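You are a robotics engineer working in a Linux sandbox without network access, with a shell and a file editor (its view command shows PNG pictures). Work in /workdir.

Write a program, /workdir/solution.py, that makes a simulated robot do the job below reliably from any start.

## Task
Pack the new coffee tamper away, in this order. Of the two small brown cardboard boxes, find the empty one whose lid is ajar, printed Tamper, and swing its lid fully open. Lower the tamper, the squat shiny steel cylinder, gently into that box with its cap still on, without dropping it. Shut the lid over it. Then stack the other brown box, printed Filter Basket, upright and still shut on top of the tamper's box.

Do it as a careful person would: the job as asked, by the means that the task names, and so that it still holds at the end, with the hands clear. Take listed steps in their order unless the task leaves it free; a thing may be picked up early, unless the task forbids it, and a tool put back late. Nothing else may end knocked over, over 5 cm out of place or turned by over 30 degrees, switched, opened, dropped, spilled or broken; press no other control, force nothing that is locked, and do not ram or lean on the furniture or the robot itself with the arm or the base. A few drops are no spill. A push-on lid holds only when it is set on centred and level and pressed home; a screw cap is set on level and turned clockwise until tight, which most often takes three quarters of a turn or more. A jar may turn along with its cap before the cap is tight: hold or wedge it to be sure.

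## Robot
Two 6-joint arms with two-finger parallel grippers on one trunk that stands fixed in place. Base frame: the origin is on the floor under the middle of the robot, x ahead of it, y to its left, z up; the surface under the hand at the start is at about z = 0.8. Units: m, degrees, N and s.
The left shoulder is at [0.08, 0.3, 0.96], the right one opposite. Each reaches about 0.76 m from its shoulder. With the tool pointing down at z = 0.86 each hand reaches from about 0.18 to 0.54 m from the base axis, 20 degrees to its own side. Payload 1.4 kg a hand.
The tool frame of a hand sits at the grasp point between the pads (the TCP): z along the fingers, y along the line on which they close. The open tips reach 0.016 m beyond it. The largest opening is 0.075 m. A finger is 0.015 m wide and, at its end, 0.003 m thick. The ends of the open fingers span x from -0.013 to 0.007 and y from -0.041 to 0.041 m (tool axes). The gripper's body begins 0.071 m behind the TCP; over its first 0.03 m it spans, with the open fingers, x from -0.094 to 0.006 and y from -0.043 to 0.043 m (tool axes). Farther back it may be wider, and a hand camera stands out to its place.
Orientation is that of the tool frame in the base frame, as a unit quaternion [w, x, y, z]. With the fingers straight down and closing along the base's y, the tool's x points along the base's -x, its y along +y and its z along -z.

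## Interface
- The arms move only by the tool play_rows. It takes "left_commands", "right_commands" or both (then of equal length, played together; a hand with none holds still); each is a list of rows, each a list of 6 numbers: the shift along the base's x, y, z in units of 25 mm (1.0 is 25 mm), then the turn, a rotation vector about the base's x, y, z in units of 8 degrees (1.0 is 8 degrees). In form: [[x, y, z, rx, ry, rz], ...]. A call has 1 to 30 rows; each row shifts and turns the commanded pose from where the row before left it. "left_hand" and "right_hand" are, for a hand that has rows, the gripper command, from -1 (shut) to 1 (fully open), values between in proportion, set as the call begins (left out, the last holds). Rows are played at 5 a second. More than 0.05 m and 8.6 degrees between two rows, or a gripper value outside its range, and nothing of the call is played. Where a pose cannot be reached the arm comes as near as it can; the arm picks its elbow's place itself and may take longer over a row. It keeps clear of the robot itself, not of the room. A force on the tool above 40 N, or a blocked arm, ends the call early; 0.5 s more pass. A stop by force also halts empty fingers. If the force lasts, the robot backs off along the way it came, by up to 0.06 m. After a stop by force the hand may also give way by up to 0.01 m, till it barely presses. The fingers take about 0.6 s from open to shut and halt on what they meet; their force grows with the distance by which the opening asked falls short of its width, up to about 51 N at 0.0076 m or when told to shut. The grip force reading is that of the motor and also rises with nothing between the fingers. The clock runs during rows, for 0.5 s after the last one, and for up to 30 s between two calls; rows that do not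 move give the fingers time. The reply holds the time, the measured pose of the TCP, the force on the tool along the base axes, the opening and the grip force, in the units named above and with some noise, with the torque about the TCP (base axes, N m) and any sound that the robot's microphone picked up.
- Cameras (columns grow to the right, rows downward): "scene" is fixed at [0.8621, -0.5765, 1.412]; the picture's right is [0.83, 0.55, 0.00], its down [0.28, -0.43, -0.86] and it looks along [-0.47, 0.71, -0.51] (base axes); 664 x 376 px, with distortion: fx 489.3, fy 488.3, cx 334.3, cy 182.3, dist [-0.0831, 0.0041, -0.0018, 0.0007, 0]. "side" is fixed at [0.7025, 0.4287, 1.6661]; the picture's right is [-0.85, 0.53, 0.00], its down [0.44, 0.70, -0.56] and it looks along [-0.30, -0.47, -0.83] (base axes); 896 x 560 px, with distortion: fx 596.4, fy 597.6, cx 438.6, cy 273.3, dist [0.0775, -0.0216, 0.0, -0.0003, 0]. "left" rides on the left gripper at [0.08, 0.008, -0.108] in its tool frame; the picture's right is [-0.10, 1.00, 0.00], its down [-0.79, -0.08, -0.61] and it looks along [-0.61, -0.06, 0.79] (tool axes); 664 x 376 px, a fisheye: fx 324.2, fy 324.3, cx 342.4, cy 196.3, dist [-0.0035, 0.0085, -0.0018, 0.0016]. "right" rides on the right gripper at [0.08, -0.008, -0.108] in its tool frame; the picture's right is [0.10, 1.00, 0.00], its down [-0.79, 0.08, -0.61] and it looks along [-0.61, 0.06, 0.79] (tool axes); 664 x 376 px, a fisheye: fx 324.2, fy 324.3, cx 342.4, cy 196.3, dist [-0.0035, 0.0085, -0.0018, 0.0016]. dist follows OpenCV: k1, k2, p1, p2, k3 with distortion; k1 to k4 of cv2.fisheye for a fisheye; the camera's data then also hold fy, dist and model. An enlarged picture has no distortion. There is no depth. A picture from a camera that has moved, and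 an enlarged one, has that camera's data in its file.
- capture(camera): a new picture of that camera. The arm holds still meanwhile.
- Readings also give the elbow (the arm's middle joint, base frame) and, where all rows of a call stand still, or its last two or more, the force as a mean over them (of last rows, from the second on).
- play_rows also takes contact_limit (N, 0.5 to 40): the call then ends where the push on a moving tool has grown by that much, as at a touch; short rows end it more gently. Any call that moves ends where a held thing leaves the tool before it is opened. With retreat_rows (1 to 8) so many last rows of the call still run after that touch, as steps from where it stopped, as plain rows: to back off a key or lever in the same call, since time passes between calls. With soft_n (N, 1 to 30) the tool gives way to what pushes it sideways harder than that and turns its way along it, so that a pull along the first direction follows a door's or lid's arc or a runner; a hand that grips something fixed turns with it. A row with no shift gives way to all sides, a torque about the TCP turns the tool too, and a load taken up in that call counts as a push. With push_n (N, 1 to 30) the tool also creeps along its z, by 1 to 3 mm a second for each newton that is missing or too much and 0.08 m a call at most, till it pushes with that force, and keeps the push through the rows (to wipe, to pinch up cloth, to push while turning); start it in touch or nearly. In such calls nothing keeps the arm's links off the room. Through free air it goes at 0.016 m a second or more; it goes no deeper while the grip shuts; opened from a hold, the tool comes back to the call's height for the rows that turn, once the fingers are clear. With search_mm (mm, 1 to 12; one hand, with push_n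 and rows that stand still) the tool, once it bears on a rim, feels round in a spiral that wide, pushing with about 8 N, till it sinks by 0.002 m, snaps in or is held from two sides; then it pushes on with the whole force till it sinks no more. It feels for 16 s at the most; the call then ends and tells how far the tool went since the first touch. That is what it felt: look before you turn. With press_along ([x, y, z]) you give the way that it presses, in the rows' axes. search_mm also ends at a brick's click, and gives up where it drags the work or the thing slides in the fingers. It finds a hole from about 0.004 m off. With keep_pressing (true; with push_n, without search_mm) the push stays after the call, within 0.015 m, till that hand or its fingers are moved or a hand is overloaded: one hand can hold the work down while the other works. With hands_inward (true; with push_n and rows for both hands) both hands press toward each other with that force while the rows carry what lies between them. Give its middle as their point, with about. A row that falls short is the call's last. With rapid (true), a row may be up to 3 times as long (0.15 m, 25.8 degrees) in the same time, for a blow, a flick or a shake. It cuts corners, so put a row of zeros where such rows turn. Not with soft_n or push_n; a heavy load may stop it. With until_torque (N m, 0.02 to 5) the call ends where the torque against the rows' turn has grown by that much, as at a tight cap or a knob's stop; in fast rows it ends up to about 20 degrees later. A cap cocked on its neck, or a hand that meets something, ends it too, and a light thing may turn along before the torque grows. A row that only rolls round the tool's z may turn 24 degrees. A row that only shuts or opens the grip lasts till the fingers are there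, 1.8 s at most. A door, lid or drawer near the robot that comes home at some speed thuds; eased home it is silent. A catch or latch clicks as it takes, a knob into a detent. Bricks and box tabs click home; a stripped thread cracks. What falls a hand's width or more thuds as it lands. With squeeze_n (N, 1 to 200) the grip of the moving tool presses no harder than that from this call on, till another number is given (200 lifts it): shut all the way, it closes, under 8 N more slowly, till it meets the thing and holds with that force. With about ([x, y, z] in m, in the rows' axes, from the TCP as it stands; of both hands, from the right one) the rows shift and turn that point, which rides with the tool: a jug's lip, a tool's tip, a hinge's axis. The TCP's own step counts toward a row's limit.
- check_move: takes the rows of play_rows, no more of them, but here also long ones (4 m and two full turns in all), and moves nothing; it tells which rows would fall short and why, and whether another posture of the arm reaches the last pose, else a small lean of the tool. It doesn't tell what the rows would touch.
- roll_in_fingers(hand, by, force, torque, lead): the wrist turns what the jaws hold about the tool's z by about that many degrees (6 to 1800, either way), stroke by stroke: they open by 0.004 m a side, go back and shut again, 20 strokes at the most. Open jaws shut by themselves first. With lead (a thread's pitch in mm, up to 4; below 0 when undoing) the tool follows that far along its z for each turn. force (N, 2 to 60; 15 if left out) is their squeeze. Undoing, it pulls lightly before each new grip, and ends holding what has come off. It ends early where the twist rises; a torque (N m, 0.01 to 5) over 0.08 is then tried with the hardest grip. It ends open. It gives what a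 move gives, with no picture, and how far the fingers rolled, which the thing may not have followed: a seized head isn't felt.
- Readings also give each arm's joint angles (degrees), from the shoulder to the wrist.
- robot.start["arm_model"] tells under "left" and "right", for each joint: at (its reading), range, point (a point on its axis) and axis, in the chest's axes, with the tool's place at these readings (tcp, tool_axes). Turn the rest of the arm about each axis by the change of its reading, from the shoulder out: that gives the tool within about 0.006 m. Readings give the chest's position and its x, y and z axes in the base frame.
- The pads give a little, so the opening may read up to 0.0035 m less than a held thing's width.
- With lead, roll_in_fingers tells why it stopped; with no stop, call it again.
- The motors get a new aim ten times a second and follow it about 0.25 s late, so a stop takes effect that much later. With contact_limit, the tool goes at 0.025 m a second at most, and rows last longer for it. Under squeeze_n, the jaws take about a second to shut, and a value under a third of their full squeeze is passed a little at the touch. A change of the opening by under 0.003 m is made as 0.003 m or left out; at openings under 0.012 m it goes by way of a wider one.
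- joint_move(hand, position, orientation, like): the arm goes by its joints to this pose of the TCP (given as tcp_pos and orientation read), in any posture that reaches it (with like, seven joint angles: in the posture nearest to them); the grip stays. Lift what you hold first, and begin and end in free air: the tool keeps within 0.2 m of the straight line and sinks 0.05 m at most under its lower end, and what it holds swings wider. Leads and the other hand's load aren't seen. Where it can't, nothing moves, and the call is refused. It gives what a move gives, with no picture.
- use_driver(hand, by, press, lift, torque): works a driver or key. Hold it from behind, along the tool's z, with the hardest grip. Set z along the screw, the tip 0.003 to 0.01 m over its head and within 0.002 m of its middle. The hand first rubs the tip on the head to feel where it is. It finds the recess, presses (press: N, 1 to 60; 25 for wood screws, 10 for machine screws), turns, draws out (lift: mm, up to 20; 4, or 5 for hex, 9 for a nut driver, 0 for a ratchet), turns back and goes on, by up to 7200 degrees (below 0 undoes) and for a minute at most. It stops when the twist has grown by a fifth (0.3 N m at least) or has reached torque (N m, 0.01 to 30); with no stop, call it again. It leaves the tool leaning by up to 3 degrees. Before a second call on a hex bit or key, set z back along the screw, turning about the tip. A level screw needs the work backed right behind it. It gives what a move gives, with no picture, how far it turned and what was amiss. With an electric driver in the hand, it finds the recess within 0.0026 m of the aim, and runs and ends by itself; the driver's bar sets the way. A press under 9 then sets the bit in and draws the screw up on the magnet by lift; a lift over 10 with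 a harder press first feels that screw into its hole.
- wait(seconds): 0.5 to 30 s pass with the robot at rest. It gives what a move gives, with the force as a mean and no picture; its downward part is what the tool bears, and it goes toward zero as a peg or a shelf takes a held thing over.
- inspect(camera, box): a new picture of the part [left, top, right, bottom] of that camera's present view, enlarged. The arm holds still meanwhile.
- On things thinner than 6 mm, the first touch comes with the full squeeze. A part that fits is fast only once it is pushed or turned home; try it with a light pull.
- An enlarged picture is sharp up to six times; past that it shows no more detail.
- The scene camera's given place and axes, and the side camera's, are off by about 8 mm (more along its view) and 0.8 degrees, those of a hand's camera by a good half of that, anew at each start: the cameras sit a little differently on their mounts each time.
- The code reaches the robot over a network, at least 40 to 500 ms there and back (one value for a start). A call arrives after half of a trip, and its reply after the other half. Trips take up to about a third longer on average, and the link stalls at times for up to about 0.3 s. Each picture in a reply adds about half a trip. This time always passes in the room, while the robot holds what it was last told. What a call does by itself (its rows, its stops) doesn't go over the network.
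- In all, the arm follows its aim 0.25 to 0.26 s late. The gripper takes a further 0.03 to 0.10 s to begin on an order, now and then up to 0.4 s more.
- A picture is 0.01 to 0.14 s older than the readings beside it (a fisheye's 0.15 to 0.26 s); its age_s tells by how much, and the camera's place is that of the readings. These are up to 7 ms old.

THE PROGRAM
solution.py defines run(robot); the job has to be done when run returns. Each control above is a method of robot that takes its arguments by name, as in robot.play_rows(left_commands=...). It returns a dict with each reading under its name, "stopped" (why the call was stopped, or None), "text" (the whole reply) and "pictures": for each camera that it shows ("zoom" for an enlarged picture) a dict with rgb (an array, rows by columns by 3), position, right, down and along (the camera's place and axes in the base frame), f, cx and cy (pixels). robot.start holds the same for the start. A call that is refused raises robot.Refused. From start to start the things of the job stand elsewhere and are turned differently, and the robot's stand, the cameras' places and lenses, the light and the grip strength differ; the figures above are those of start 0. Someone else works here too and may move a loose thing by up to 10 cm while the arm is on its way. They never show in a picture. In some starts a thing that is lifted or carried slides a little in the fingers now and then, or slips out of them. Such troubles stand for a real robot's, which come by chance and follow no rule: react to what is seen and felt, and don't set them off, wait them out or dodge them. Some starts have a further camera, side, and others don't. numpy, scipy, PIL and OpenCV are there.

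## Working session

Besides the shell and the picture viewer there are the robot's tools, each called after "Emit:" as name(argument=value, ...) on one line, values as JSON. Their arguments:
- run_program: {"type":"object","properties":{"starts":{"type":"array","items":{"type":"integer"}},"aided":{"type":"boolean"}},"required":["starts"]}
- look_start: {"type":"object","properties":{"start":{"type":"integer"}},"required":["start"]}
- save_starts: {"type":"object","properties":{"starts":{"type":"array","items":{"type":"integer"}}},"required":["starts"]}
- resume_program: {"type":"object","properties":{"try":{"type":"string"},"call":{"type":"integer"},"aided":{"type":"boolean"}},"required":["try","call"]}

Start 0 reads:
t: 0.0
left_tcp_pos: [0.3979, 0.3006, 0.8851]
left_orientation: [0.003, 0.001, 1.0, -0.003]
left_ft_force: [0.0, 0.3, 1.2]
left_ft_torque: [0.0, -0.02, -0.03]
left_opening: 0.0751
left_finger_force: 0.1
left_joint angles: [-0.2, 26.7, 0.0, 93.3, 59.8, 89.6, -0.3]
left_elbow: [0.1984, 0.301, 1.1961]
right_tcp_pos: [0.3966, -0.2995, 0.8842]
right_orientation: [-0.001, -0.004, 1.0, -0.004]
right_ft_force: [-0.2, 0.6, 0.3]
right_ft_torque: [0.02, -0.03, 0.01]
right_opening: 0.0751
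right_finger_force: 0.0
right_joint angles: [0.3, 26.8, 0.0, 93.3, 60.0, 90.4, -0.3]
right_elbow: [0.199, -0.2989, 1.1959]
chest position: [0.0001, -0.0002, 0.96]
chest axes: [[1.0, 0.0, 0.0], [0.0, 1.0, 0.0], [0.0, 0.0, 1.0]]
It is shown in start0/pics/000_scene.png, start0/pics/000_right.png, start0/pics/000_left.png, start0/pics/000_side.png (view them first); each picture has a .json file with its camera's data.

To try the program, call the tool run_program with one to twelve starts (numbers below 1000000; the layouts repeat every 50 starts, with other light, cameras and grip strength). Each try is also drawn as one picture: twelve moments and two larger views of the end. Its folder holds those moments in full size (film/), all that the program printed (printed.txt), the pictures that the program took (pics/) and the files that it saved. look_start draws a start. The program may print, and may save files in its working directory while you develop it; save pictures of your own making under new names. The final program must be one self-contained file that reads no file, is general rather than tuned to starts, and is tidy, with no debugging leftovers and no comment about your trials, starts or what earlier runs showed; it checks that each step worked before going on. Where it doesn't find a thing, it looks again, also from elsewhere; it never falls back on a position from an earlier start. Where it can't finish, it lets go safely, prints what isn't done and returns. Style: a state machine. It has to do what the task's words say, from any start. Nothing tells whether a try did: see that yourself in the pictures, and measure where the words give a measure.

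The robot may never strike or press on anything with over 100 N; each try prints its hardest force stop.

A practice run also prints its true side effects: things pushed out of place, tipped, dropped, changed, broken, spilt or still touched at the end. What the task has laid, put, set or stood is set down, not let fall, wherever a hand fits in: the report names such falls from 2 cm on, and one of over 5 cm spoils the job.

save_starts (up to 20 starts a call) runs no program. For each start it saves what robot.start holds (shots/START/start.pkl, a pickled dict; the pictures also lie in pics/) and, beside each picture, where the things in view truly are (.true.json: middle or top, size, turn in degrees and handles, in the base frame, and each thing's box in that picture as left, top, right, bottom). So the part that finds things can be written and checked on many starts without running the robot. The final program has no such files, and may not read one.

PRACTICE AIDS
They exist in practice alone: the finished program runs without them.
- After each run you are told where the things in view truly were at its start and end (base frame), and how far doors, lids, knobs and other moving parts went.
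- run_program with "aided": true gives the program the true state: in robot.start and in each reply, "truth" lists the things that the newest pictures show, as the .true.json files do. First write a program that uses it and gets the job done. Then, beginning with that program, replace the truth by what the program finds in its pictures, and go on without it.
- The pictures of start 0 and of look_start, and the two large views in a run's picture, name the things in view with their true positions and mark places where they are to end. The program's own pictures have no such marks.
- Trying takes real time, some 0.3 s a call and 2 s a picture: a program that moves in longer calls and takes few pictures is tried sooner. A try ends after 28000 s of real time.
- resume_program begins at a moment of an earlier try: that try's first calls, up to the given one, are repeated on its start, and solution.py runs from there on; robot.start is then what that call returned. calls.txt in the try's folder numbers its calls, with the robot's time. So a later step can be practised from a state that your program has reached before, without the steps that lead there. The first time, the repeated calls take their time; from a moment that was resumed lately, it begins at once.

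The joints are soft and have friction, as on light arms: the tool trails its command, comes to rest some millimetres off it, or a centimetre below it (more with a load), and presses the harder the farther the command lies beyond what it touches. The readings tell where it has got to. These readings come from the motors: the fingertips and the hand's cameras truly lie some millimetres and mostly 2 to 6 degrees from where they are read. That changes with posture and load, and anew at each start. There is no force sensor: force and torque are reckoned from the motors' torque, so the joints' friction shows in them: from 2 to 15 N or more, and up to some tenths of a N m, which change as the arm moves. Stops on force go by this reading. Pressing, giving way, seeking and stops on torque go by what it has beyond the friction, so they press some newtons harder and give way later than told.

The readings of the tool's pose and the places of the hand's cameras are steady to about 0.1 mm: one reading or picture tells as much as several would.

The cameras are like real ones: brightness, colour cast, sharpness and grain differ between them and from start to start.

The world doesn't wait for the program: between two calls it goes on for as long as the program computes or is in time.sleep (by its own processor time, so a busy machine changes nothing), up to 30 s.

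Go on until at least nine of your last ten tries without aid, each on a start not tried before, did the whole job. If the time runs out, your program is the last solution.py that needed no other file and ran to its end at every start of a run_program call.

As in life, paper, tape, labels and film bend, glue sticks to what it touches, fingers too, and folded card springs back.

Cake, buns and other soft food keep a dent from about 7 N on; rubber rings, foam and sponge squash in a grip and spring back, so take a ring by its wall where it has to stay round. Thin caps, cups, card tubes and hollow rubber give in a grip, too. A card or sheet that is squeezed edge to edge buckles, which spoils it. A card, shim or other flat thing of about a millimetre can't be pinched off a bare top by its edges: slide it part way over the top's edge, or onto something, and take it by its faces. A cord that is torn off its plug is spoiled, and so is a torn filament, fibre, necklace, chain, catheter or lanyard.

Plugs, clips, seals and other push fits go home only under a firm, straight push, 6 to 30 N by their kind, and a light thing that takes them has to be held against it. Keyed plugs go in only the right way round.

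```bash
cd /workdir; ls -laR . | head -50; cat start0/pics/*.json; nproc; free -g; python3 -c "import cv2, scipy, numpy; print(cv2.__version__, scipy.__version__, numpy.__version__)"; pip list 2>/dev/null
```

```text
.:
total 16
drwxr-xr-x  4 agent agent 4096 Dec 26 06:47 .
drwxr-xr-x 22 root  root  4096 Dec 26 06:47 ..
drwxr-xr-x  2 agent agent 4096 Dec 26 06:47 pics
drwxr-xr-x  3 agent agent 4096 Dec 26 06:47 start0

./pics:
total 8
drwxr-xr-x 2 agent agent 4096 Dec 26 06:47 .
drwxr-xr-x 4 agent agent 4096 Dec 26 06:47 ..

./start0:
total 12
drwxr-xr-x 3 agent agent 4096 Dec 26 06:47 .
drwxr-xr-x 4 agent agent 4096 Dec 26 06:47 ..
drwxr-xr-x 2 agent agent 4096 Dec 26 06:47 pics

./start0/pics:
total 1712
drwxr-xr-x 2 agent agent   4096 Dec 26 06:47 .
drwxr-xr-x 3 agent agent   4096 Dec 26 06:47 ..
-rw-r--r-- 1 agent agent    274 Jan  1  1970 000_left.json
-rw-r--r-- 1 agent agent 332486 Jan  1  1970 000_left.png
-rw-r--r-- 1 agent agent    274 Jan  1  1970 000_right.json
-rw-r--r-- 1 agent agent 341485 Jan  1  1970 000_right.png
-rw-r--r-- 1 agent agent    276 Jan  1  1970 000_scene.json
-rw-r--r-- 1 agent agent 358688 Jan  1  1970 000_scene.png
-rw-r--r-- 1 agent agent    274 Jan  1  1970 000_side.json
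-rw-r--r-- 1 agent agent 687656 Jan  1  1970 000_side.png
{"position": [0.318, 0.308, 0.9929], "right": [0.0976, 0.9952, -0.0077], "down": [0.7836, -0.0721, 0.617], "along": [0.6135, -0.0662, -0.7869], "f": 324.2, "cx": 342.4, "cy": 196.3, "fy": 324.3, "dist": [-0.0035, 0.0085, -0.0018, 0.0016], "model": "fisheye", "age_s": 0.249}{"position": [0.318, -0.3065, 0.9926], "right": [-0.1082, 0.9942, -0.0068], "down": [0.7868, 0.0898, 0.6107], "along": [0.6077, 0.0606, -0.7918], "f": 324.2, "cx": 342.4, "cy": 196.3, "fy": 324.3, "dist": [-0.0035, 0.0085, -0.0018, 0.0016], "model": "fisheye", "age_s": 0.2}{"position": [0.8621, -0.5765, 1.412], "right": [0.8329, 0.5534, 0.0], "down": [0.2846, -0.4283, -0.8576], "along": [-0.4746, 0.7143, -0.5143], "f": 489.3, "cx": 334.3, "cy": 182.3, "fy": 488.3, "dist": [-0.0831, 0.0041, -0.0018, 0.0007, 0], "model": "radial", "age_s": 0.078}{"position": [0.7025, 0.4287, 1.6661], "right": [-0.8469, 0.5317, 0.0], "down": [0.4422, 0.7044, -0.5553], "along": [-0.2952, -0.4703, -0.8317], "f": 596.4, "cx": 438.6, "cy": 273.3, "fy": 597.6, "dist": [0.0775, -0.0216, 0.0, -0.0003, 0], "model": "radial", "age_s": 0.072}2
               total        used        free      shared  buff/cache   available
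Mem:               3           0           3           0           0           3
Swap:              0           0           0
4.12.0 1.16.1 2.3.5
```

View /workdir/start0/pics/000_scene.png

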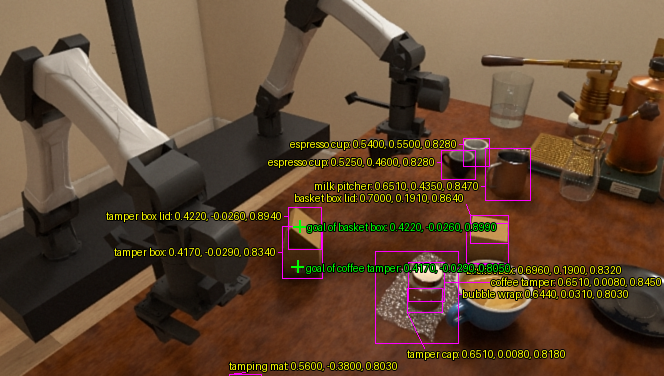

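View /workdir/start0/pics/000_side.png

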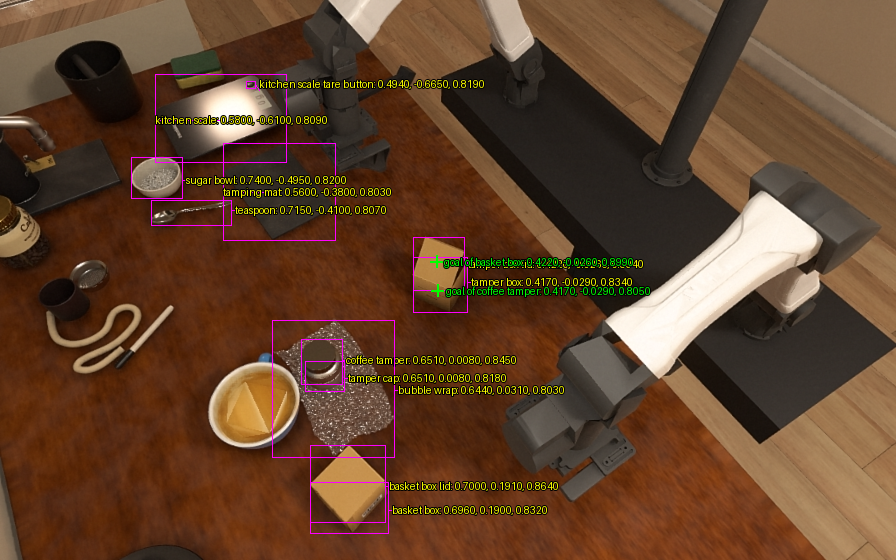

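View /workdir/start0/pics/000_left.png

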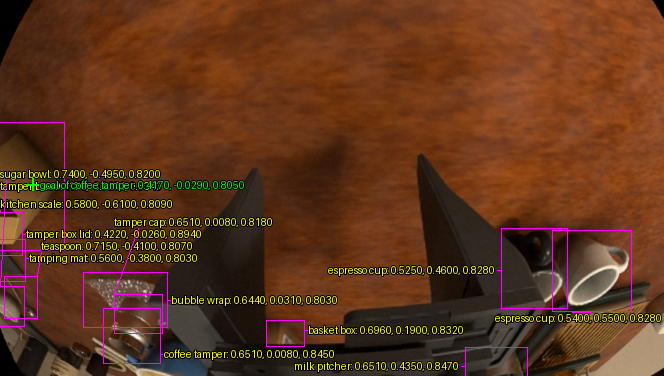

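View /workdir/start0/pics/000_right.png

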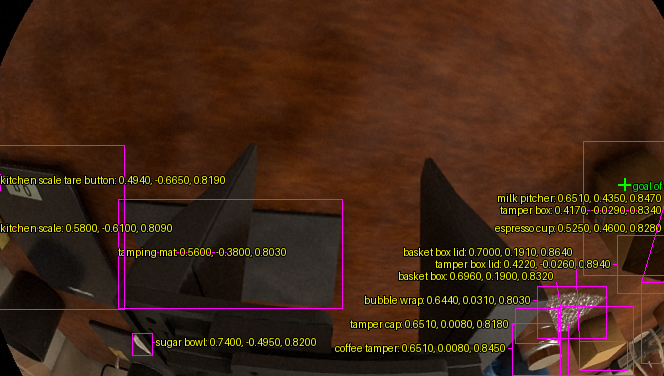

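Emit:
save_starts(starts=[0,1,2,3,4,5,6,7,8,9,10,11,12,13,14,15,16,17,18,19])

```text
shots/0: start.pkl, pics/000_scene.true.json, pics/000_right.true.json, pics/000_left.true.json, pics/000_side.true.json
shots/1: start.pkl, pics/000_scene.true.json, pics/000_right.true.json, pics/000_left.true.json, pics/000_side.true.json
shots/2: start.pkl, pics/000_scene.true.json, pics/000_right.true.json, pics/000_left.true.json, pics/000_side.true.json
shots/3: start.pkl, pics/000_scene.true.json, pics/000_right.true.json, pics/000_left.true.json, pics/000_side.true.json
shots/4: start.pkl, pics/000_scene.true.json, pics/000_right.true.json, pics/000_left.true.json, pics/000_side.true.json
shots/5: start.pkl, pics/000_scene.true.json, pics/000_right.true.json, pics/000_left.true.json, pics/000_side.true.json
shots/6: start.pkl, pics/000_scene.true.json, pics/000_right.true.json, pics/000_left.true.json, pics/000_side.true.json
shots/7: start.pkl, pics/000_scene.true.json, pics/000_right.true.json, pics/000_left.true.json, pics/000_side.true.json
shots/8: start.pkl, pics/000_scene.true.json, pics/000_right.true.json, pics/000_left.true.json, pics/000_side.true.json
shots/9: start.pkl, pics/000_scene.true.json, pics/000_right.true.json, pics/000_left.true.json, pics/000_side.true.json
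shots/10: start.pkl, pics/000_scene.true.json, pics/000_right.true.json, pics/000_left.true.json, pics/000_side.true.json
shots/11: start.pkl, pics/000_scene.true.json, pics/000_right.true.json, pics/000_left.true.json, pics/000_side.true.json
shots/12: start.pkl, pics/000_scene.true.json, pics/000_right.true.json, pics/000_left.true.json, pics/000_side.true.json
shots/13: start.pkl, pics/000_scene.true.json, pics/000_right.true.json, pics/000_left.true.json, pics/000_side.true.json
shots/14: start.pkl, pics/000_scene.true.json, pics/000_right.true.json, pics/000_left.true.json, pics/000_side.true.json
shots/15: start.pkl, pics/000_scene.true.json, pics/000_right.true.json, pics/000_left.true.json, pics/000_side.true.json
shots/16: start.pkl, pics/000_scene.true.json, pics/000_right.true.json, pics/000_left.true.json, pics/000_side.true.json
shots/17: start.pkl, pics/000_scene.true.json, pics/000_right.true.json, pics/000_left.true.json, pics/000_side.true.json
shots/18: start.pkl, pics/000_scene.true.json, pics/000_right.true.json, pics/000_left.true.json, pics/000_side.true.json
shots/19: start.pkl, pics/000_scene.true.json, pics/000_right.true.json, pics/000_left.true.json, pics/000_side.true.json
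```

```bash
cd /workdir; ls shots/0 shots/0/pics; cat shots/0/pics/000_scene.true.json; echo; python3 -c "
import pickle
s=pickle.load(open('shots/0/start.pkl','rb'))
for k,v in s.items():
    if k=='pictures':
        for c,p in v.items(): print(c,{a:(b if a!='rgb' else b.shape) for a,b in p.items()})
    else: print(k,v)
"
```

```text
shots/0:
pics
start.pkl

shots/0/pics:
000_left.json
000_left.png
000_left.true.json
000_right.json
000_right.png
000_right.true.json
000_scene.json
000_scene.png
000_scene.true.json
000_side.json
000_side.png
000_side.true.json
{"time_s": 0.0, "things": [{"name": "tamper box lid", "centre": [0.422, -0.026, 0.894], "handles": [[0.406, -0.036, 0.914]], "moves": "turns", "axis": [-0.53, 0.85, 0.0], "pivot": [0.444, -0.012, 0.869], "now": 44.3, "shut_open": [0.0, 150.0], "box": [288, 207, 321, 249]}, {"name": "coffee tamper", "centre": [0.651, 0.008, 0.845], "size": [0.058, 0.058, 0.05], "yaw": -70.0, "tilt": 180, "foot_top_z": [0.82, 0.87], "box": [408, 262, 444, 301]}, {"name": "tamper box", "centre": [0.417, -0.029, 0.834], "size": [0.068, 0.066, 0.068], "yaw": 122.0, "tilt": 0, "foot_top_z": [0.8, 0.868], "box": [282, 226, 322, 278]}, {"name": "basket box", "centre": [0.696, 0.19, 0.832], "size": [0.068, 0.068, 0.064], "yaw": -74.0, "tilt": 0, "foot_top_z": [0.8, 0.864], "box": [466, 223, 508, 263]}, {"name": "tamping mat", "centre": [0.56, -0.38, 0.803], "size": [0.2, 0.13, 0.006], "yaw": -86.0, "tilt": 0, "foot_top_z": [0.8, 0.806], "box": [229, 374, 261, 386]}, {"name": "espresso cup", "centre": [0.525, 0.46, 0.828], "size": [0.084, 0.06, 0.056], "yaw": 180.0, "tilt": 0, "foot_top_z": [0.8, 0.856], "handles": [[0.487, 0.46, 0.837]], "box": [441, 150, 475, 179]}, {"name": "espresso cup", "centre": [0.54, 0.55, 0.828], "size": [0.084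, 0.06, 0.056], "yaw": 110.0, "tilt": 0, "foot_top_z": [0.8, 0.856], "handles": [[0.527, 0.586, 0.837]], "box": [463, 138, 489, 166]}, {"name": "milk pitcher", "centre": [0.651, 0.435, 0.847], "size": [0.113, 0.077, 0.095], "yaw": 60.0, "tilt": 0, "foot_top_z": [0.8, 0.895], "box": [485, 148, 530, 200]}, {"name": "basket box lid", "centre": [0.7, 0.191, 0.864], "handles": [[0.728, 0.199, 0.866]], "moves": "turns", "axis": [0.27, -0.96, 0.0], "pivot": [0.664, 0.181, 0.865], "now": -0.0, "shut_open": [0.0, 150.0], "box": [470, 215, 508, 243]}, {"name": "teaspoon", "centre": [0.715, -0.41, 0.807], "size": [0.14, 0.029, 0.014], "yaw": -10.0, "tilt": 0, "foot_top_z": [0.8, 0.814], "handles": [[0.696, -0.407, 0.807]]}, {"name": "kitchen scale", "centre": [0.58, -0.61, 0.809], "size": [0.17, 0.22, 0.018], "yaw": -90.0, "tilt": 0, "foot_top_z": [0.8, 0.818]}, {"name": "bubble wrap", "centre": [0.644, 0.031, 0.803], "corners": [[0.703, -0.07, 0.803], [0.695, 0.129, 0.803], [0.595, 0.128, 0.809], [0.597, -0.067, 0.809]], "top_z": 0.809, "own_corners": [[0.595, 0.128, 0.809], [0.597, -0.067, 0.809], [0.703, -0.07, 0.803], [0.695, 0.129, 0.803]], "lies_open": 1.0, "box": [375, 251, 458, 343]}, {"name": "kitchen scale tare button", "centre": [0.494, -0.665, 0.819], "handles": [[0.494, -0.665, 0.821]], "moves": "slides", "axis": [0.0, 0.0, -1.0], "now": -0.0, "shut_open": [0.0, 0.002]}, {"name": "tamper cap", "centre": [0.651, 0.008, 0.818], "size": [0.058, 0.057, 0.026], "yaw": -70.0, "tilt": 180, "foot_top_z": [0.805, 0.831], "box": [407, 288, 442, 312]}, {"name": "sugar bowl", "centre": [0.74, -0.495, 0.82], "size": [0.084, 0.084, 0.04], "yaw": -90.0, "tilt": 0, "foot_top_z": [0.8, 0.84]}]}
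stopped None
text t: 0.0
left_tcp_pos: [0.3979, 0.3006, 0.8851]
left_orientation: [0.003, 0.001, 1.0, -0.003]
left_ft_force: [0.0, 0.3, 1.2]
left_ft_torque: [0.0, -0.02, -0.03]
left_opening: 0.0751
left_finger_force: 0.1
left_joint angles: [-0.2, 26.7, 0.0, 93.3, 59.8, 89.6, -0.3]
left_elbow: [0.1984, 0.301, 1.1961]
right_tcp_pos: [0.3966, -0.2995, 0.8842]
right_orientation: [-0.001, -0.004, 1.0, -0.004]
right_ft_force: [-0.2, 0.6, 0.3]
right_ft_torque: [0.02, -0.03, 0.01]
right_opening: 0.0751
right_finger_force: 0.0
right_joint angles: [0.3, 26.8, 0.0, 93.3, 60.0, 90.4, -0.3]
right_elbow: [0.199, -0.2989, 1.1959]
chest position: [0.0001, -0.0002, 0.96]
chest axes: [[1.0, 0.0, 0.0], [0.0, 1.0, 0.0], [0.0, 0.0, 1.0]]
t 0.0
left_tcp_pos [0.3979, 0.3006, 0.8851]
left_orientation [0.003, 0.001, 1.0, -0.003]
left_ft_force [0.0, 0.3, 1.2]
left_ft_torque [0.0, -0.02, -0.03]
left_opening 0.0751
left_finger_force 0.1
left_joint angles [-0.2, 26.7, 0.0, 93.3, 59.8, 89.6, -0.3]
left_elbow [0.1984, 0.301, 1.1961]
right_tcp_pos [0.3966, -0.2995, 0.8842]
right_orientation [-0.001, -0.004, 1.0, -0.004]
right_ft_force [-0.2, 0.6, 0.3]
right_ft_torque [0.02, -0.03, 0.01]
right_opening 0.0751
right_finger_force 0.0
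right_joint angles [0.3, 26.8, 0.0, 93.3, 60.0, 90.4, -0.3]
right_elbow [0.199, -0.2989, 1.1959]
chest position [0.0001, -0.0002, 0.96]
chest axes [[1.0, 0.0, 0.0], [0.0, 1.0, 0.0], [0.0, 0.0, 1.0]]
scene {'position': array([ 0.8621, -0.5765,  1.412 ]), 'right': array([0.8329, 0.5534, 0.    ]), 'down': array([ 0.2846, -0.4283, -0.8576]), 'along': array([-0.4746,  0.7143, -0.5143]), 'f': 489.3, 'cx': 334.3, 'cy': 182.3, 'fy': 488.3, 'dist': array([-0.0831,  0.0041, -0.0018,  0.0007,  0.    ]), 'model': 'radial', 'age_s': 0.078, 'rgb': (376, 664, 3)}
right {'position': array([ 0.318 , -0.3065,  0.9926]), 'right': array([-0.1082,  0.9942, -0.0068]), 'down': array([0.7868, 0.0898, 0.6107]), 'along': array([ 0.6077,  0.0606, -0.7918]), 'f': 324.2, 'cx': 342.4, 'cy': 196.3, 'fy': 324.3, 'dist': array([-0.0035,  0.0085, -0.0018,  0.0016]), 'model': 'fisheye', 'age_s': 0.2, 'rgb': (376, 664, 3)}
left {'position': array([0.318 , 0.308 , 0.9929]), 'right': array([ 0.0976,  0.9952, -0.0077]), 'down': array([ 0.7836, -0.0721,  0.617 ]), 'along': array([ 0.6135, -0.0662, -0.7869]), 'f': 324.2, 'cx': 342.4, 'cy': 196.3, 'fy': 324.3, 'dist': array([-0.0035,  0.0085, -0.0018,  0.0016]), 'model': 'fisheye', 'age_s': 0.249, 'rgb': (376, 664, 3)}
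side {'position': array([0.7025, 0.4287, 1.6661]), 'right': array([-0.8469,  0.5317,  0.    ]), 'down': array([ 0.4422,  0.7044, -0.5553]), 'along': array([-0.2952, -0.4703, -0.8317]), 'f': 596.4, 'cx': 438.6, 'cy': 273.3, 'fy': 597.6, 'dist': array([ 0.0775, -0.0216,  0.    , -0.0003,  0.    ]), 'model': 'radial', 'age_s': 0.072, 'rgb': (560, 896, 3)}
arm_model {'left': {'at': [-0.25, 26.65, 0.0, 93.28, 59.8, 89.57, -0.33], 'range': [[-148.0, 173.0], [-88.0, 118.0], [0.0, 0.0], [2.0, 175.0], [-88.0, 88.0], [2.0, 178.0], [-118.0, 118.0]], 'point': [[0.06, 0.3, -0.0409], [0.08, 0.3001, 0.0], [0.08, 0.3001, 0.0], [0.1984, 0.3006, 0.2359], [0.4407, 0.3016, 0.1657], [0.4805, 0.3018, 0.0919], [0.4412, 0.3014, 0.0564]], 'axis': [[0.0, 0.0, -1.0], [-0.0043, 1.0, 0.0], [0.0, 0.0, 0.0], [-0.0043, 1.0, 0.0], [-0.0043, 1.0, 0.0], [1.0, 0.0043, 0.0047], [-0.0047, 0.0074, 1.0]], 'slides': [False, False, False, False, False, False, False], 'tcp': [0.3978, 0.3005, -0.0748], 'tool_axes': [[-1.0, 0.0015, -0.0047], [0.0015, 1.0, -0.0074], [0.0047, -0.0074, -1.0]]}, 'right': {'at': [0.29, 26.84, 0.0, 93.31, 59.96, 90.35, -0.25], 'range': [[-148.0, 173.0], [-88.0, 118.0], [0.0, 0.0], [2.0, 175.0], [-88.0, 88.0], [2.0, 178.0], [-118.0, 118.0]], 'point': [[0.06, -0.3, -0.0409], [0.08, -0.2999, 0.0], [0.08, -0.2999, 0.0], [0.1992, -0.2993, 0.2356], [0.4412, -0.298, 0.1644], [0.4806, -0.2979, 0.0903], [0.441, -0.2983, 0.0551]], 'axis': [[0.0, 0.0, 1.0], [-0.0051, 1.0, 0.0], [0.0, 0.0, 0.0], [-0.0051, 1.0, 0.0], [-0.0051, 1.0, 0.0], [-1.0, -0.0051, 0.0019], [-0.0019, -0.0062, -1.0]], 'slides': [False, False, False, False, False, False, False], 'tcp': [0.3967, -0.2995, -0.0758], 'tool_axes': [[-1.0, -0.0094, 0.0019], [-0.0094, 0.9999, -0.0062], [-0.0019, -0.0062, -1.0]]}}
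```

Emit:
save_starts(starts=[20,21,22,23,24,25,26,27,28,29,30,31,32,33,34,35,36,37,38,39])

```text
shots/20: start.pkl, pics/000_scene.true.json, pics/000_right.true.json, pics/000_left.true.json, pics/000_side.true.json
shots/21: start.pkl, pics/000_scene.true.json, pics/000_right.true.json, pics/000_left.true.json, pics/000_side.true.json
shots/22: start.pkl, pics/000_scene.true.json, pics/000_right.true.json, pics/000_left.true.json, pics/000_side.true.json
shots/23: start.pkl, pics/000_scene.true.json, pics/000_right.true.json, pics/000_left.true.json, pics/000_side.true.json
shots/24: start.pkl, pics/000_scene.true.json, pics/000_right.true.json, pics/000_left.true.json, pics/000_side.true.json
shots/25: start.pkl, pics/000_scene.true.json, pics/000_right.true.json, pics/000_left.true.json, pics/000_side.true.json
shots/26: start.pkl, pics/000_scene.true.json, pics/000_right.true.json, pics/000_left.true.json, pics/000_side.true.json
shots/27: start.pkl, pics/000_scene.true.json, pics/000_right.true.json, pics/000_left.true.json, pics/000_side.true.json
shots/28: start.pkl, pics/000_scene.true.json, pics/000_right.true.json, pics/000_left.true.json, pics/000_side.true.json
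shots/29: start.pkl, pics/000_scene.true.json, pics/000_right.true.json, pics/000_left.true.json, pics/000_side.true.json
shots/30: start.pkl, pics/000_scene.true.json, pics/000_right.true.json, pics/000_left.true.json, pics/000_side.true.json
shots/31: start.pkl, pics/000_scene.true.json, pics/000_right.true.json, pics/000_left.true.json, pics/000_side.true.json
shots/32: start.pkl, pics/000_scene.true.json, pics/000_right.true.json, pics/000_left.true.json, pics/000_side.true.json
shots/33: start.pkl, pics/000_scene.true.json, pics/000_right.true.json, pics/000_left.true.json, pics/000_side.true.json
shots/34: start.pkl, pics/000_scene.true.json, pics/000_right.true.json, pics/000_left.true.json, pics/000_side.true.json
shots/35: start.pkl, pics/000_scene.true.json, pics/000_right.true.json, pics/000_left.true.json, pics/000_side.true.json
shots/36: start.pkl, pics/000_scene.true.json, pics/000_right.true.json, pics/000_left.true.json, pics/000_side.true.json
shots/37: start.pkl, pics/000_scene.true.json, pics/000_right.true.json, pics/000_left.true.json, pics/000_side.true.json
shots/38: start.pkl, pics/000_scene.true.json, pics/000_right.true.json, pics/000_left.true.json, pics/000_side.true.json
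shots/39: start.pkl, pics/000_scene.true.json, pics/000_right.true.json, pics/000_left.true.json, pics/000_side.true.json
```

Emit:
save_starts(starts=[40,41,42,43,44,45,46,47,48,49,50,51,52,53,54,55,56,57,58,59])

```text
shots/40: start.pkl, pics/000_scene.true.json, pics/000_right.true.json, pics/000_left.true.json, pics/000_side.true.json
shots/41: start.pkl, pics/000_scene.true.json, pics/000_right.true.json, pics/000_left.true.json, pics/000_side.true.json
shots/42: start.pkl, pics/000_scene.true.json, pics/000_right.true.json, pics/000_left.true.json, pics/000_side.true.json
shots/43: start.pkl, pics/000_scene.true.json, pics/000_right.true.json, pics/000_left.true.json, pics/000_side.true.json
shots/44: start.pkl, pics/000_scene.true.json, pics/000_right.true.json, pics/000_left.true.json, pics/000_side.true.json
shots/45: start.pkl, pics/000_scene.true.json, pics/000_right.true.json, pics/000_left.true.json, pics/000_side.true.json
shots/46: start.pkl, pics/000_scene.true.json, pics/000_right.true.json, pics/000_left.true.json, pics/000_side.true.json
shots/47: start.pkl, pics/000_scene.true.json, pics/000_right.true.json, pics/000_left.true.json, pics/000_side.true.json
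shots/48: start.pkl, pics/000_scene.true.json, pics/000_right.true.json, pics/000_left.true.json, pics/000_side.true.json
shots/49: start.pkl, pics/000_scene.true.json, pics/000_right.true.json, pics/000_left.true.json, pics/000_side.true.json
shots/50: start.pkl, pics/000_scene.true.json, pics/000_right.true.json, pics/000_left.true.json, pics/000_side.true.json
shots/51: start.pkl, pics/000_scene.true.json, pics/000_right.true.json, pics/000_left.true.json, pics/000_side.true.json
shots/52: start.pkl, pics/000_scene.true.json, pics/000_right.true.json, pics/000_left.true.json, pics/000_side.true.json
shots/53: start.pkl, pics/000_scene.true.json, pics/000_right.true.json, pics/000_left.true.json, pics/000_side.true.json
shots/54: start.pkl, pics/000_scene.true.json, pics/000_right.true.json, pics/000_left.true.json, pics/000_side.true.json
shots/55: start.pkl, pics/000_scene.true.json, pics/000_right.true.json, pics/000_left.true.json, pics/000_side.true.json
shots/56: start.pkl, pics/000_scene.true.json, pics/000_right.true.json, pics/000_left.true.json, pics/000_side.true.json
shots/57: start.pkl, pics/000_scene.true.json, pics/000_right.true.json, pics/000_left.true.json, pics/000_side.true.json
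shots/58: start.pkl, pics/000_scene.true.json, pics/000_right.true.json, pics/000_left.true.json, pics/000_side.true.json
shots/59: start.pkl, pics/000_scene.true.json, pics/000_right.true.json, pics/000_left.true.json, pics/000_side.true.json
```

```bash
cd /workdir; cat > tab.py <<'E'
import pickle,json,glob,sys,numpy as np
def truth(s):
    T={}
    for f in sorted(glob.glob(f'shots/{s}/pics/*.true.json')):
        for t in json.load(open(f))['things']:
            T.setdefault(t['name'],t)
    return T
if __name__=='__main__':
  for s in range(60):
    try: st=pickle.load(open(f'shots/{s}/start.pkl','rb'))
    except: continue
    T=truth(s)
    def g(n,k):
        return T.get(n,{}).get(k)
    tb=T['tamper box'];tl=T['tamper box lid']
    d=np.array(tb['centre'][:2])-tl['pivot'][:2]
    print(s,'side' in st['pictures'],'TB',tb['centre'],tb['size'],'front',round(np.degrees(np.arctan2(d[1],d[0]))),'lid',tl['now'],'T',g('coffee tamper','centre'),g('coffee tamper','size'),'BB',g('basket box','centre'),g('basket box','yaw'),g('basket box','size'),'cam',st['pictures']['scene']['position'].round(2))
E
python3 tab.py
```

```text
0 True TB [0.417, -0.029, 0.834] [0.068, 0.066, 0.068] front -148 lid 44.3 T [0.651, 0.008, 0.845] [0.058, 0.058, 0.05] BB [0.696, 0.19, 0.832] -74.0 [0.068, 0.068, 0.064] cam [ 0.86 -0.58  1.41]
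1 True TB [0.609, -0.247, 0.834] [0.068, 0.066, 0.068] front 141 lid 44.3 T [0.701, -0.042, 0.845] [0.058, 0.058, 0.05] BB [0.758, 0.247, 0.832] -28.0 [0.068, 0.068, 0.064] cam [0.33 0.6  1.53]
2 True TB [0.591, 0.022, 0.834] [0.068, 0.066, 0.068] front 16 lid 44.3 T [0.751, 0.058, 0.845] [0.058, 0.058, 0.05] BB [0.623, 0.322, 0.832] -137.0 [0.068, 0.068, 0.064] cam [0.83 0.64 1.51]
3 True TB [0.424, -0.152, 0.834] [0.068, 0.066, 0.068] front 14 lid 44.3 T [0.701, -0.092, 0.845] [0.058, 0.058, 0.05] BB [0.722, 0.17, 0.832] 170.0 [0.068, 0.068, 0.064] cam [0.55 0.51 1.68]
4 True TB [0.377, -0.159, 0.834] [0.068, 0.066, 0.068] front 129 lid 44.3 T [0.701, -0.042, 0.845] [0.058, 0.058, 0.05] BB [0.5, 0.165, 0.832] 15.0 [0.068, 0.068, 0.064] cam [0.79 0.43 1.6 ]
5 True TB [0.404, -0.114, 0.834] [0.068, 0.066, 0.068] front -26 lid 44.3 T [0.701, 0.008, 0.845] [0.058, 0.058, 0.05] BB [0.754, 0.239, 0.832] 81.0 [0.068, 0.068, 0.064] cam [0.93 0.59 1.46]
6 True TB [0.317, -0.115, 0.834] [0.068, 0.066, 0.068] front 92 lid 44.3 T [0.651, 0.058, 0.845] [0.058, 0.058, 0.05] BB [0.646, 0.243, 0.832] -81.0 [0.068, 0.068, 0.064] cam [0.21 0.55 1.65]
7 True TB [0.374, -0.222, 0.834] [0.068, 0.066, 0.068] front -94 lid 44.3 T [0.651, -0.042, 0.845] [0.058, 0.058, 0.05] BB [0.707, 0.132, 0.832] -33.0 [0.068, 0.068, 0.064] cam [0.74 0.5  1.6 ]
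8 True TB [0.525, -0.157, 0.834] [0.068, 0.066, 0.068] front 9 lid 44.3 T [0.651, 0.058, 0.845] [0.058, 0.058, 0.05] BB [0.519, 0.284, 0.832] 29.0 [0.068, 0.068, 0.064] cam [0.69 0.79 1.84]
9 True TB [0.507, -0.203, 0.834] [0.068, 0.066, 0.068] front 97 lid 44.3 T [0.701, 0.008, 0.845] [0.058, 0.058, 0.05] BB [0.705, 0.203, 0.832] 16.0 [0.068, 0.068, 0.064] cam [0.2  0.5  1.56]
10 True TB [0.447, -0.148, 0.834] [0.068, 0.066, 0.068] front 135 lid 44.3 T [0.701, 0.008, 0.845] [0.058, 0.058, 0.05] BB [0.561, 0.152, 0.832] 119.0 [0.068, 0.068, 0.064] cam [0.75 0.5  1.55]
11 True TB [0.555, -0.153, 0.834] [0.068, 0.066, 0.068] front 11 lid 44.3 T [0.701, -0.042, 0.845] [0.058, 0.058, 0.05] BB [0.764, 0.246, 0.832] -47.0 [0.068, 0.068, 0.064] cam [0.96 0.3  1.67]
12 True TB [0.416, -0.136, 0.834] [0.068, 0.066, 0.068] front 122 lid 44.3 T [0.651, 0.008, 0.845] [0.058, 0.058, 0.05] BB [0.486, 0.181, 0.832] 49.0 [0.068, 0.068, 0.064] cam [0.93 0.33 1.51]
13 True TB [0.527, -0.188, 0.834] [0.068, 0.066, 0.068] front 7 lid 44.3 T [0.751, 0.058, 0.845] [0.058, 0.058, 0.05] BB [0.79, 0.237, 0.832] 104.0 [0.068, 0.068, 0.064] cam [0.28 0.88 1.81]
14 True TB [0.323, -0.171, 0.834] [0.068, 0.066, 0.068] front 117 lid 44.3 T [0.651, 0.008, 0.845] [0.058, 0.058, 0.05] BB [0.687, 0.245, 0.832] -109.0 [0.068, 0.068, 0.064] cam [0.29 0.54 1.69]
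15 True TB [0.38, -0.106, 0.834] [0.068, 0.066, 0.068] front 43 lid 44.3 T [0.651, 0.058, 0.845] [0.058, 0.058, 0.05] BB [0.663, 0.284, 0.832] -104.0 [0.068, 0.068, 0.064] cam [0.83 0.33 1.7 ]
16 True TB [0.575, -0.112, 0.834] [0.068, 0.066, 0.068] front 58 lid 44.3 T [0.701, 0.008, 0.845] [0.058, 0.058, 0.05] BB [0.729, 0.19, 0.832] -151.0 [0.068, 0.068, 0.064] cam [0.83 0.37 1.67]
17 True TB [0.45, -0.215, 0.834] [0.068, 0.066, 0.068] front 54 lid 44.3 T [0.701, 0.008, 0.845] [0.058, 0.058, 0.05] BB [0.758, 0.267, 0.832] 96.0 [0.068, 0.068, 0.064] cam [0.96 0.17 1.73]
18 True TB [0.509, -0.191, 0.834] [0.068, 0.066, 0.068] front 56 lid 44.3 T [0.701, 0.008, 0.845] [0.058, 0.058, 0.05] BB [0.717, 0.189, 0.832] -91.0 [0.068, 0.068, 0.064] cam [0.58 0.48 1.65]
19 True TB [0.6, -0.146, 0.834] [0.068, 0.066, 0.068] front 5 lid 44.3 T [0.701, 0.008, 0.845] [0.058, 0.058, 0.05] BB [0.728, 0.259, 0.832] 82.0 [0.068, 0.068, 0.064] cam [0.92 0.58 1.45]
20 True TB [0.388, -0.088, 0.834] [0.068, 0.066, 0.068] front 83 lid 44.3 T [0.701, 0.008, 0.845] [0.058, 0.058, 0.05] BB [0.659, 0.231, 0.832] 4.0 [0.068, 0.068, 0.064] cam [0.4  0.49 1.67]
21 True TB [0.587, -0.212, 0.834] [0.068, 0.066, 0.068] front 169 lid 44.3 T [0.701, 0.008, 0.845] [0.058, 0.058, 0.05] BB [0.521, 0.272, 0.832] 156.0 [0.068, 0.068, 0.064] cam [ 0.32 -0.9   1.71]
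22 True TB [0.563, -0.207, 0.834] [0.068, 0.066, 0.068] front -178 lid 44.3 T [0.651, -0.042, 0.845] [0.058, 0.058, 0.05] BB [0.672, 0.157, 0.832] 140.0 [0.068, 0.068, 0.064] cam [ 0.85 -0.41  1.61]
23 True TB [0.423, -0.113, 0.834] [0.068, 0.066, 0.068] front -153 lid 44.3 T [0.751, 0.058, 0.845] [0.058, 0.058, 0.05] BB [0.72, 0.351, 0.832] 70.0 [0.068, 0.068, 0.064] cam [-0.27  1.04  2.09]
24 True TB [0.387, -0.166, 0.834] [0.068, 0.066, 0.068] front -135 lid 44.3 T [0.701, -0.092, 0.845] [0.058, 0.058, 0.05] BB [0.646, 0.138, 0.832] 163.0 [0.068, 0.068, 0.064] cam [0.94 0.29 1.59]
25 True TB [0.374, -0.158, 0.834] [0.068, 0.066, 0.068] front -99 lid 44.3 T [0.701, 0.058, 0.845] [0.058, 0.058, 0.05] BB [0.558, 0.294, 0.832] 144.0 [0.068, 0.068, 0.064] cam [ 0.95 -0.37  1.51]
26 True TB [0.555, -0.157, 0.834] [0.068, 0.066, 0.068] front 78 lid 44.3 T [0.651, 0.058, 0.845] [0.058, 0.058, 0.05] BB [0.528, 0.29, 0.832] -75.0 [0.068, 0.068, 0.064] cam [0.52 0.68 1.48]
27 True TB [0.45, -0.071, 0.834] [0.068, 0.066, 0.068] front -36 lid 44.3 T [0.651, -0.042, 0.845] [0.058, 0.058, 0.05] BB [0.713, 0.216, 0.832] 137.0 [0.068, 0.068, 0.064] cam [ 0.95 -0.39  1.56]
28 True TB [0.524, -0.19, 0.834] [0.068, 0.066, 0.068] front 176 lid 44.3 T [0.651, -0.042, 0.845] [0.058, 0.058, 0.05] BB [0.666, 0.247, 0.832] 24.0 [0.068, 0.068, 0.064] cam [0.44 0.67 1.47]
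29 True TB [0.428, -0.184, 0.834] [0.068, 0.066, 0.068] front -153 lid 44.3 T [0.701, 0.008, 0.845] [0.058, 0.058, 0.05] BB [0.658, 0.22, 0.832] 135.0 [0.068, 0.068, 0.064] cam [0.77 0.66 1.91]
30 True TB [0.44, 0.003, 0.834] [0.068, 0.066, 0.068] front -30 lid 44.3 T [0.701, 0.058, 0.845] [0.058, 0.058, 0.05] BB [0.666, 0.346, 0.832] 63.0 [0.068, 0.068, 0.064] cam [ 0.96 -0.14  1.69]
31 True TB [0.373, -0.179, 0.834] [0.068, 0.066, 0.068] front -56 lid 44.3 T [0.701, -0.092, 0.845] [0.058, 0.058, 0.05] BB [0.52, 0.172, 0.832] -68.0 [0.068, 0.068, 0.064] cam [ 0.96 -0.39  1.51]
32 True TB [0.388, -0.161, 0.834] [0.068, 0.066, 0.068] front 67 lid 44.3 T [0.651, -0.042, 0.845] [0.058, 0.058, 0.05] BB [0.572, 0.231, 0.832] -130.0 [0.068, 0.068, 0.064] cam [0.54 0.59 1.54]
33 True TB [0.484, -0.042, 0.834] [0.068, 0.066, 0.068] front -14 lid 44.3 T [0.701, 0.008, 0.845] [0.058, 0.058, 0.05] BB [0.577, 0.195, 0.832] -84.0 [0.068, 0.068, 0.064] cam [0.58 0.64 1.45]
34 True TB [0.477, -0.278, 0.834] [0.068, 0.066, 0.068] front 176 lid 44.3 T [0.651, -0.042, 0.845] [0.058, 0.058, 0.05] BB [0.545, 0.222, 0.832] -100.0 [0.068, 0.068, 0.064] cam [-0.09 -0.51  1.74]
35 True TB [0.453, 0.029, 0.834] [0.068, 0.066, 0.068] front -60 lid 44.3 T [0.701, 0.058, 0.845] [0.058, 0.058, 0.05] BB [0.678, 0.269, 0.832] -172.0 [0.068, 0.068, 0.064] cam [ 1.01 -0.47  1.43]
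36 True TB [0.469, -0.104, 0.834] [0.068, 0.066, 0.068] front 41 lid 44.3 T [0.651, -0.042, 0.845] [0.058, 0.058, 0.05] BB [0.595, 0.187, 0.832] -107.0 [0.068, 0.068, 0.064] cam [0.72 0.56 1.47]
37 True TB [0.586, -0.094, 0.834] [0.068, 0.066, 0.068] front 108 lid 44.3 T [0.651, 0.058, 0.845] [0.058, 0.058, 0.05] BB [0.495, 0.19, 0.832] -51.0 [0.068, 0.068, 0.064] cam [0.72 0.66 1.41]
38 True TB [0.385, -0.2, 0.834] [0.068, 0.066, 0.068] front -60 lid 44.3 T [0.651, 0.008, 0.845] [0.058, 0.058, 0.05] BB [0.561, 0.205, 0.832] -103.0 [0.068, 0.068, 0.064] cam [ 0.96 -0.14  1.54]
39 True TB [0.47, -0.094, 0.834] [0.068, 0.066, 0.068] front 81 lid 44.3 T [0.651, 0.008, 0.845] [0.058, 0.058, 0.05] BB [0.467, 0.195, 0.832] -156.0 [0.068, 0.068, 0.064] cam [0.88 0.36 1.57]
40 True TB [0.46, -0.19, 0.834] [0.068, 0.066, 0.068] front -11 lid 44.3 T [0.701, -0.042, 0.845] [0.058, 0.058, 0.05] BB [0.68, 0.246, 0.832] 75.0 [0.068, 0.068, 0.064] cam [0.95 0.36 1.57]
41 True TB [0.502, -0.229, 0.834] [0.068, 0.066, 0.068] front -90 lid 44.3 T [0.651, -0.042, 0.845] [0.058, 0.058, 0.05] BB [0.627, 0.146, 0.832] 11.0 [0.068, 0.068, 0.064] cam [0.5  0.74 1.88]
42 True TB [0.343, -0.197, 0.834] [0.068, 0.066, 0.068] front 113 lid 44.3 T [0.651, 0.008, 0.845] [0.058, 0.058, 0.05] BB [0.464, 0.286, 0.832] -138.0 [0.068, 0.068, 0.064] cam [0.74 0.37 1.66]
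43 True TB [0.573, -0.256, 0.834] [0.068, 0.066, 0.068] front -81 lid 44.3 T [0.701, -0.042, 0.845] [0.058, 0.058, 0.05] BB [0.757, 0.245, 0.832] 70.0 [0.068, 0.068, 0.064] cam [ 0.84 -0.59  1.52]
44 True TB [0.368, -0.151, 0.834] [0.068, 0.066, 0.068] front 30 lid 44.3 T [0.701, 0.008, 0.845] [0.058, 0.058, 0.05] BB [0.719, 0.213, 0.832] 138.0 [0.068, 0.068, 0.064] cam [0.92 0.49 1.52]
45 True TB [0.39, -0.162, 0.834] [0.068, 0.066, 0.068] front -59 lid 44.3 T [0.701, 0.008, 0.845] [0.058, 0.058, 0.05] BB [0.792, 0.213, 0.832] -129.0 [0.068, 0.068, 0.064] cam [ 0.94 -0.46  1.61]
46 True TB [0.442, -0.184, 0.834] [0.068, 0.066, 0.068] front 144 lid 44.3 T [0.701, 0.008, 0.845] [0.058, 0.058, 0.05] BB [0.774, 0.251, 0.832] -95.0 [0.068, 0.068, 0.064] cam [1.02 0.51 1.47]
47 True TB [0.476, -0.287, 0.834] [0.068, 0.066, 0.068] front -173 lid 44.3 T [0.701, -0.042, 0.845] [0.058, 0.058, 0.05] BB [0.539, 0.077, 0.832] 164.0 [0.068, 0.068, 0.064] cam [ 0.09 -1.16  1.8 ]
48 True TB [0.452, -0.093, 0.834] [0.068, 0.066, 0.068] front 54 lid 44.3 T [0.751, 0.058, 0.845] [0.058, 0.058, 0.05] BB [0.637, 0.32, 0.832] -6.0 [0.068, 0.068, 0.064] cam [0.38 0.67 1.55]
49 True TB [0.538, -0.007, 0.834] [0.068, 0.066, 0.068] front -51 lid 44.3 T [0.701, 0.058, 0.845] [0.058, 0.058, 0.05] BB [0.575, 0.194, 0.832] 80.0 [0.068, 0.068, 0.064] cam [ 0.77 -0.52  1.55]
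50 True TB [0.417, -0.029, 0.834] [0.068, 0.066, 0.068] front -148 lid 44.3 T [0.651, 0.008, 0.845] [0.058, 0.058, 0.05] BB [0.696, 0.19, 0.832] -74.0 [0.068, 0.068, 0.064] cam [0.81 0.55 1.5 ]
51 True TB [0.609, -0.247, 0.834] [0.068, 0.066, 0.068] front 141 lid 44.3 T [0.701, -0.042, 0.845] [0.058, 0.058, 0.05] BB [0.758, 0.247, 0.832] -28.0 [0.068, 0.068, 0.064] cam [1.02 0.43 1.56]
52 True TB [0.591, 0.022, 0.834] [0.068, 0.066, 0.068] front 16 lid 44.3 T [0.751, 0.058, 0.845] [0.058, 0.058, 0.05] BB [0.623, 0.322, 0.832] -137.0 [0.068, 0.068, 0.064] cam [ 0.79 -0.61  1.48]
53 True TB [0.424, -0.152, 0.834] [0.068, 0.066, 0.068] front 14 lid 44.3 T [0.701, -0.092, 0.845] [0.058, 0.058, 0.05] BB [0.722, 0.17, 0.832] 170.0 [0.068, 0.068, 0.064] cam [0.35 0.65 1.53]
54 True TB [0.377, -0.159, 0.834] [0.068, 0.066, 0.068] front 129 lid 44.3 T [0.701, -0.042, 0.845] [0.058, 0.058, 0.05] BB [0.5, 0.165, 0.832] 15.0 [0.068, 0.068, 0.064] cam [0.84 0.34 1.62]
55 True TB [0.404, -0.114, 0.834] [0.068, 0.066, 0.068] front -26 lid 44.3 T [0.701, 0.008, 0.845] [0.058, 0.058, 0.05] BB [0.754, 0.239, 0.832] 81.0 [0.068, 0.068, 0.064] cam [0.87 0.36 1.71]
56 True TB [0.317, -0.115, 0.834] [0.068, 0.066, 0.068] front 92 lid 44.3 T [0.651, 0.058, 0.845] [0.058, 0.058, 0.05] BB [0.646, 0.243, 0.832] -81.0 [0.068, 0.068, 0.064] cam [0.85 0.4  1.61]
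57 True TB [0.374, -0.222, 0.834] [0.068, 0.066, 0.068] front -94 lid 44.3 T [0.651, -0.042, 0.845] [0.058, 0.058, 0.05] BB [0.707, 0.132, 0.832] -33.0 [0.068, 0.068, 0.064] cam [0.64 0.54 1.6 ]
58 True TB [0.525, -0.157, 0.834] [0.068, 0.066, 0.068] front 9 lid 44.3 T [0.651, 0.058, 0.845] [0.058, 0.058, 0.05] BB [0.519, 0.284, 0.832] 29.0 [0.068, 0.068, 0.064] cam [0.44 0.69 1.45]
59 True TB [0.507, -0.203, 0.834] [0.068, 0.066, 0.068] front 97 lid 44.3 T [0.701, 0.008, 0.845] [0.058, 0.058, 0.05] BB [0.705, 0.203, 0.832] 16.0 [0.068, 0.068, 0.064] cam [0.79 0.45 1.61]
```

```bash
cd /workdir; mkdir -p v; cat > mont.py <<'E'
import sys,cv2,numpy as np
def mont(ims,cols,out,w=None):
    if w: ims=[cv2.resize(i,(w,int(i.shape[0]*w/i.shape[1])),interpolation=cv2.INTER_AREA if w<i.shape[1] else cv2.INTER_CUBIC) for i in ims]
    H=max(i.shape[0] for i in ims);W=max(i.shape[1] for i in ims)
    rows=(len(ims)+cols-1)//cols
    M=np.zeros((rows*H,cols*W,3),np.uint8)
    for k,i in enumerate(ims):
        M[k//cols*H:k//cols*H+i.shape[0],k%cols*W:k%cols*W+i.shape[1]]=i
    cv2.imwrite(out,M)
if __name__=='__main__':
    out=sys.argv[1];cols=int(sys.argv[2]);w=int(sys.argv[3])
    ims=[]
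    for f in sys.argv[4:]:
        i=cv2.imread(f); cv2.putText(i,f[-28:],(5,15),0,0.5,(0,255,0),1); ims.append(i)
    mont(ims,cols,out,w or None)
E
python3 mont.py v/a.png 3 0 shots/{0,1,2,3,4,5,6,13,23,34,47,21}/pics/000_scene.png;python3 mont.py v/b.png 2 0 shots/{0,1,2,3}/pics/000_side.png
```

```text
(no output)
```

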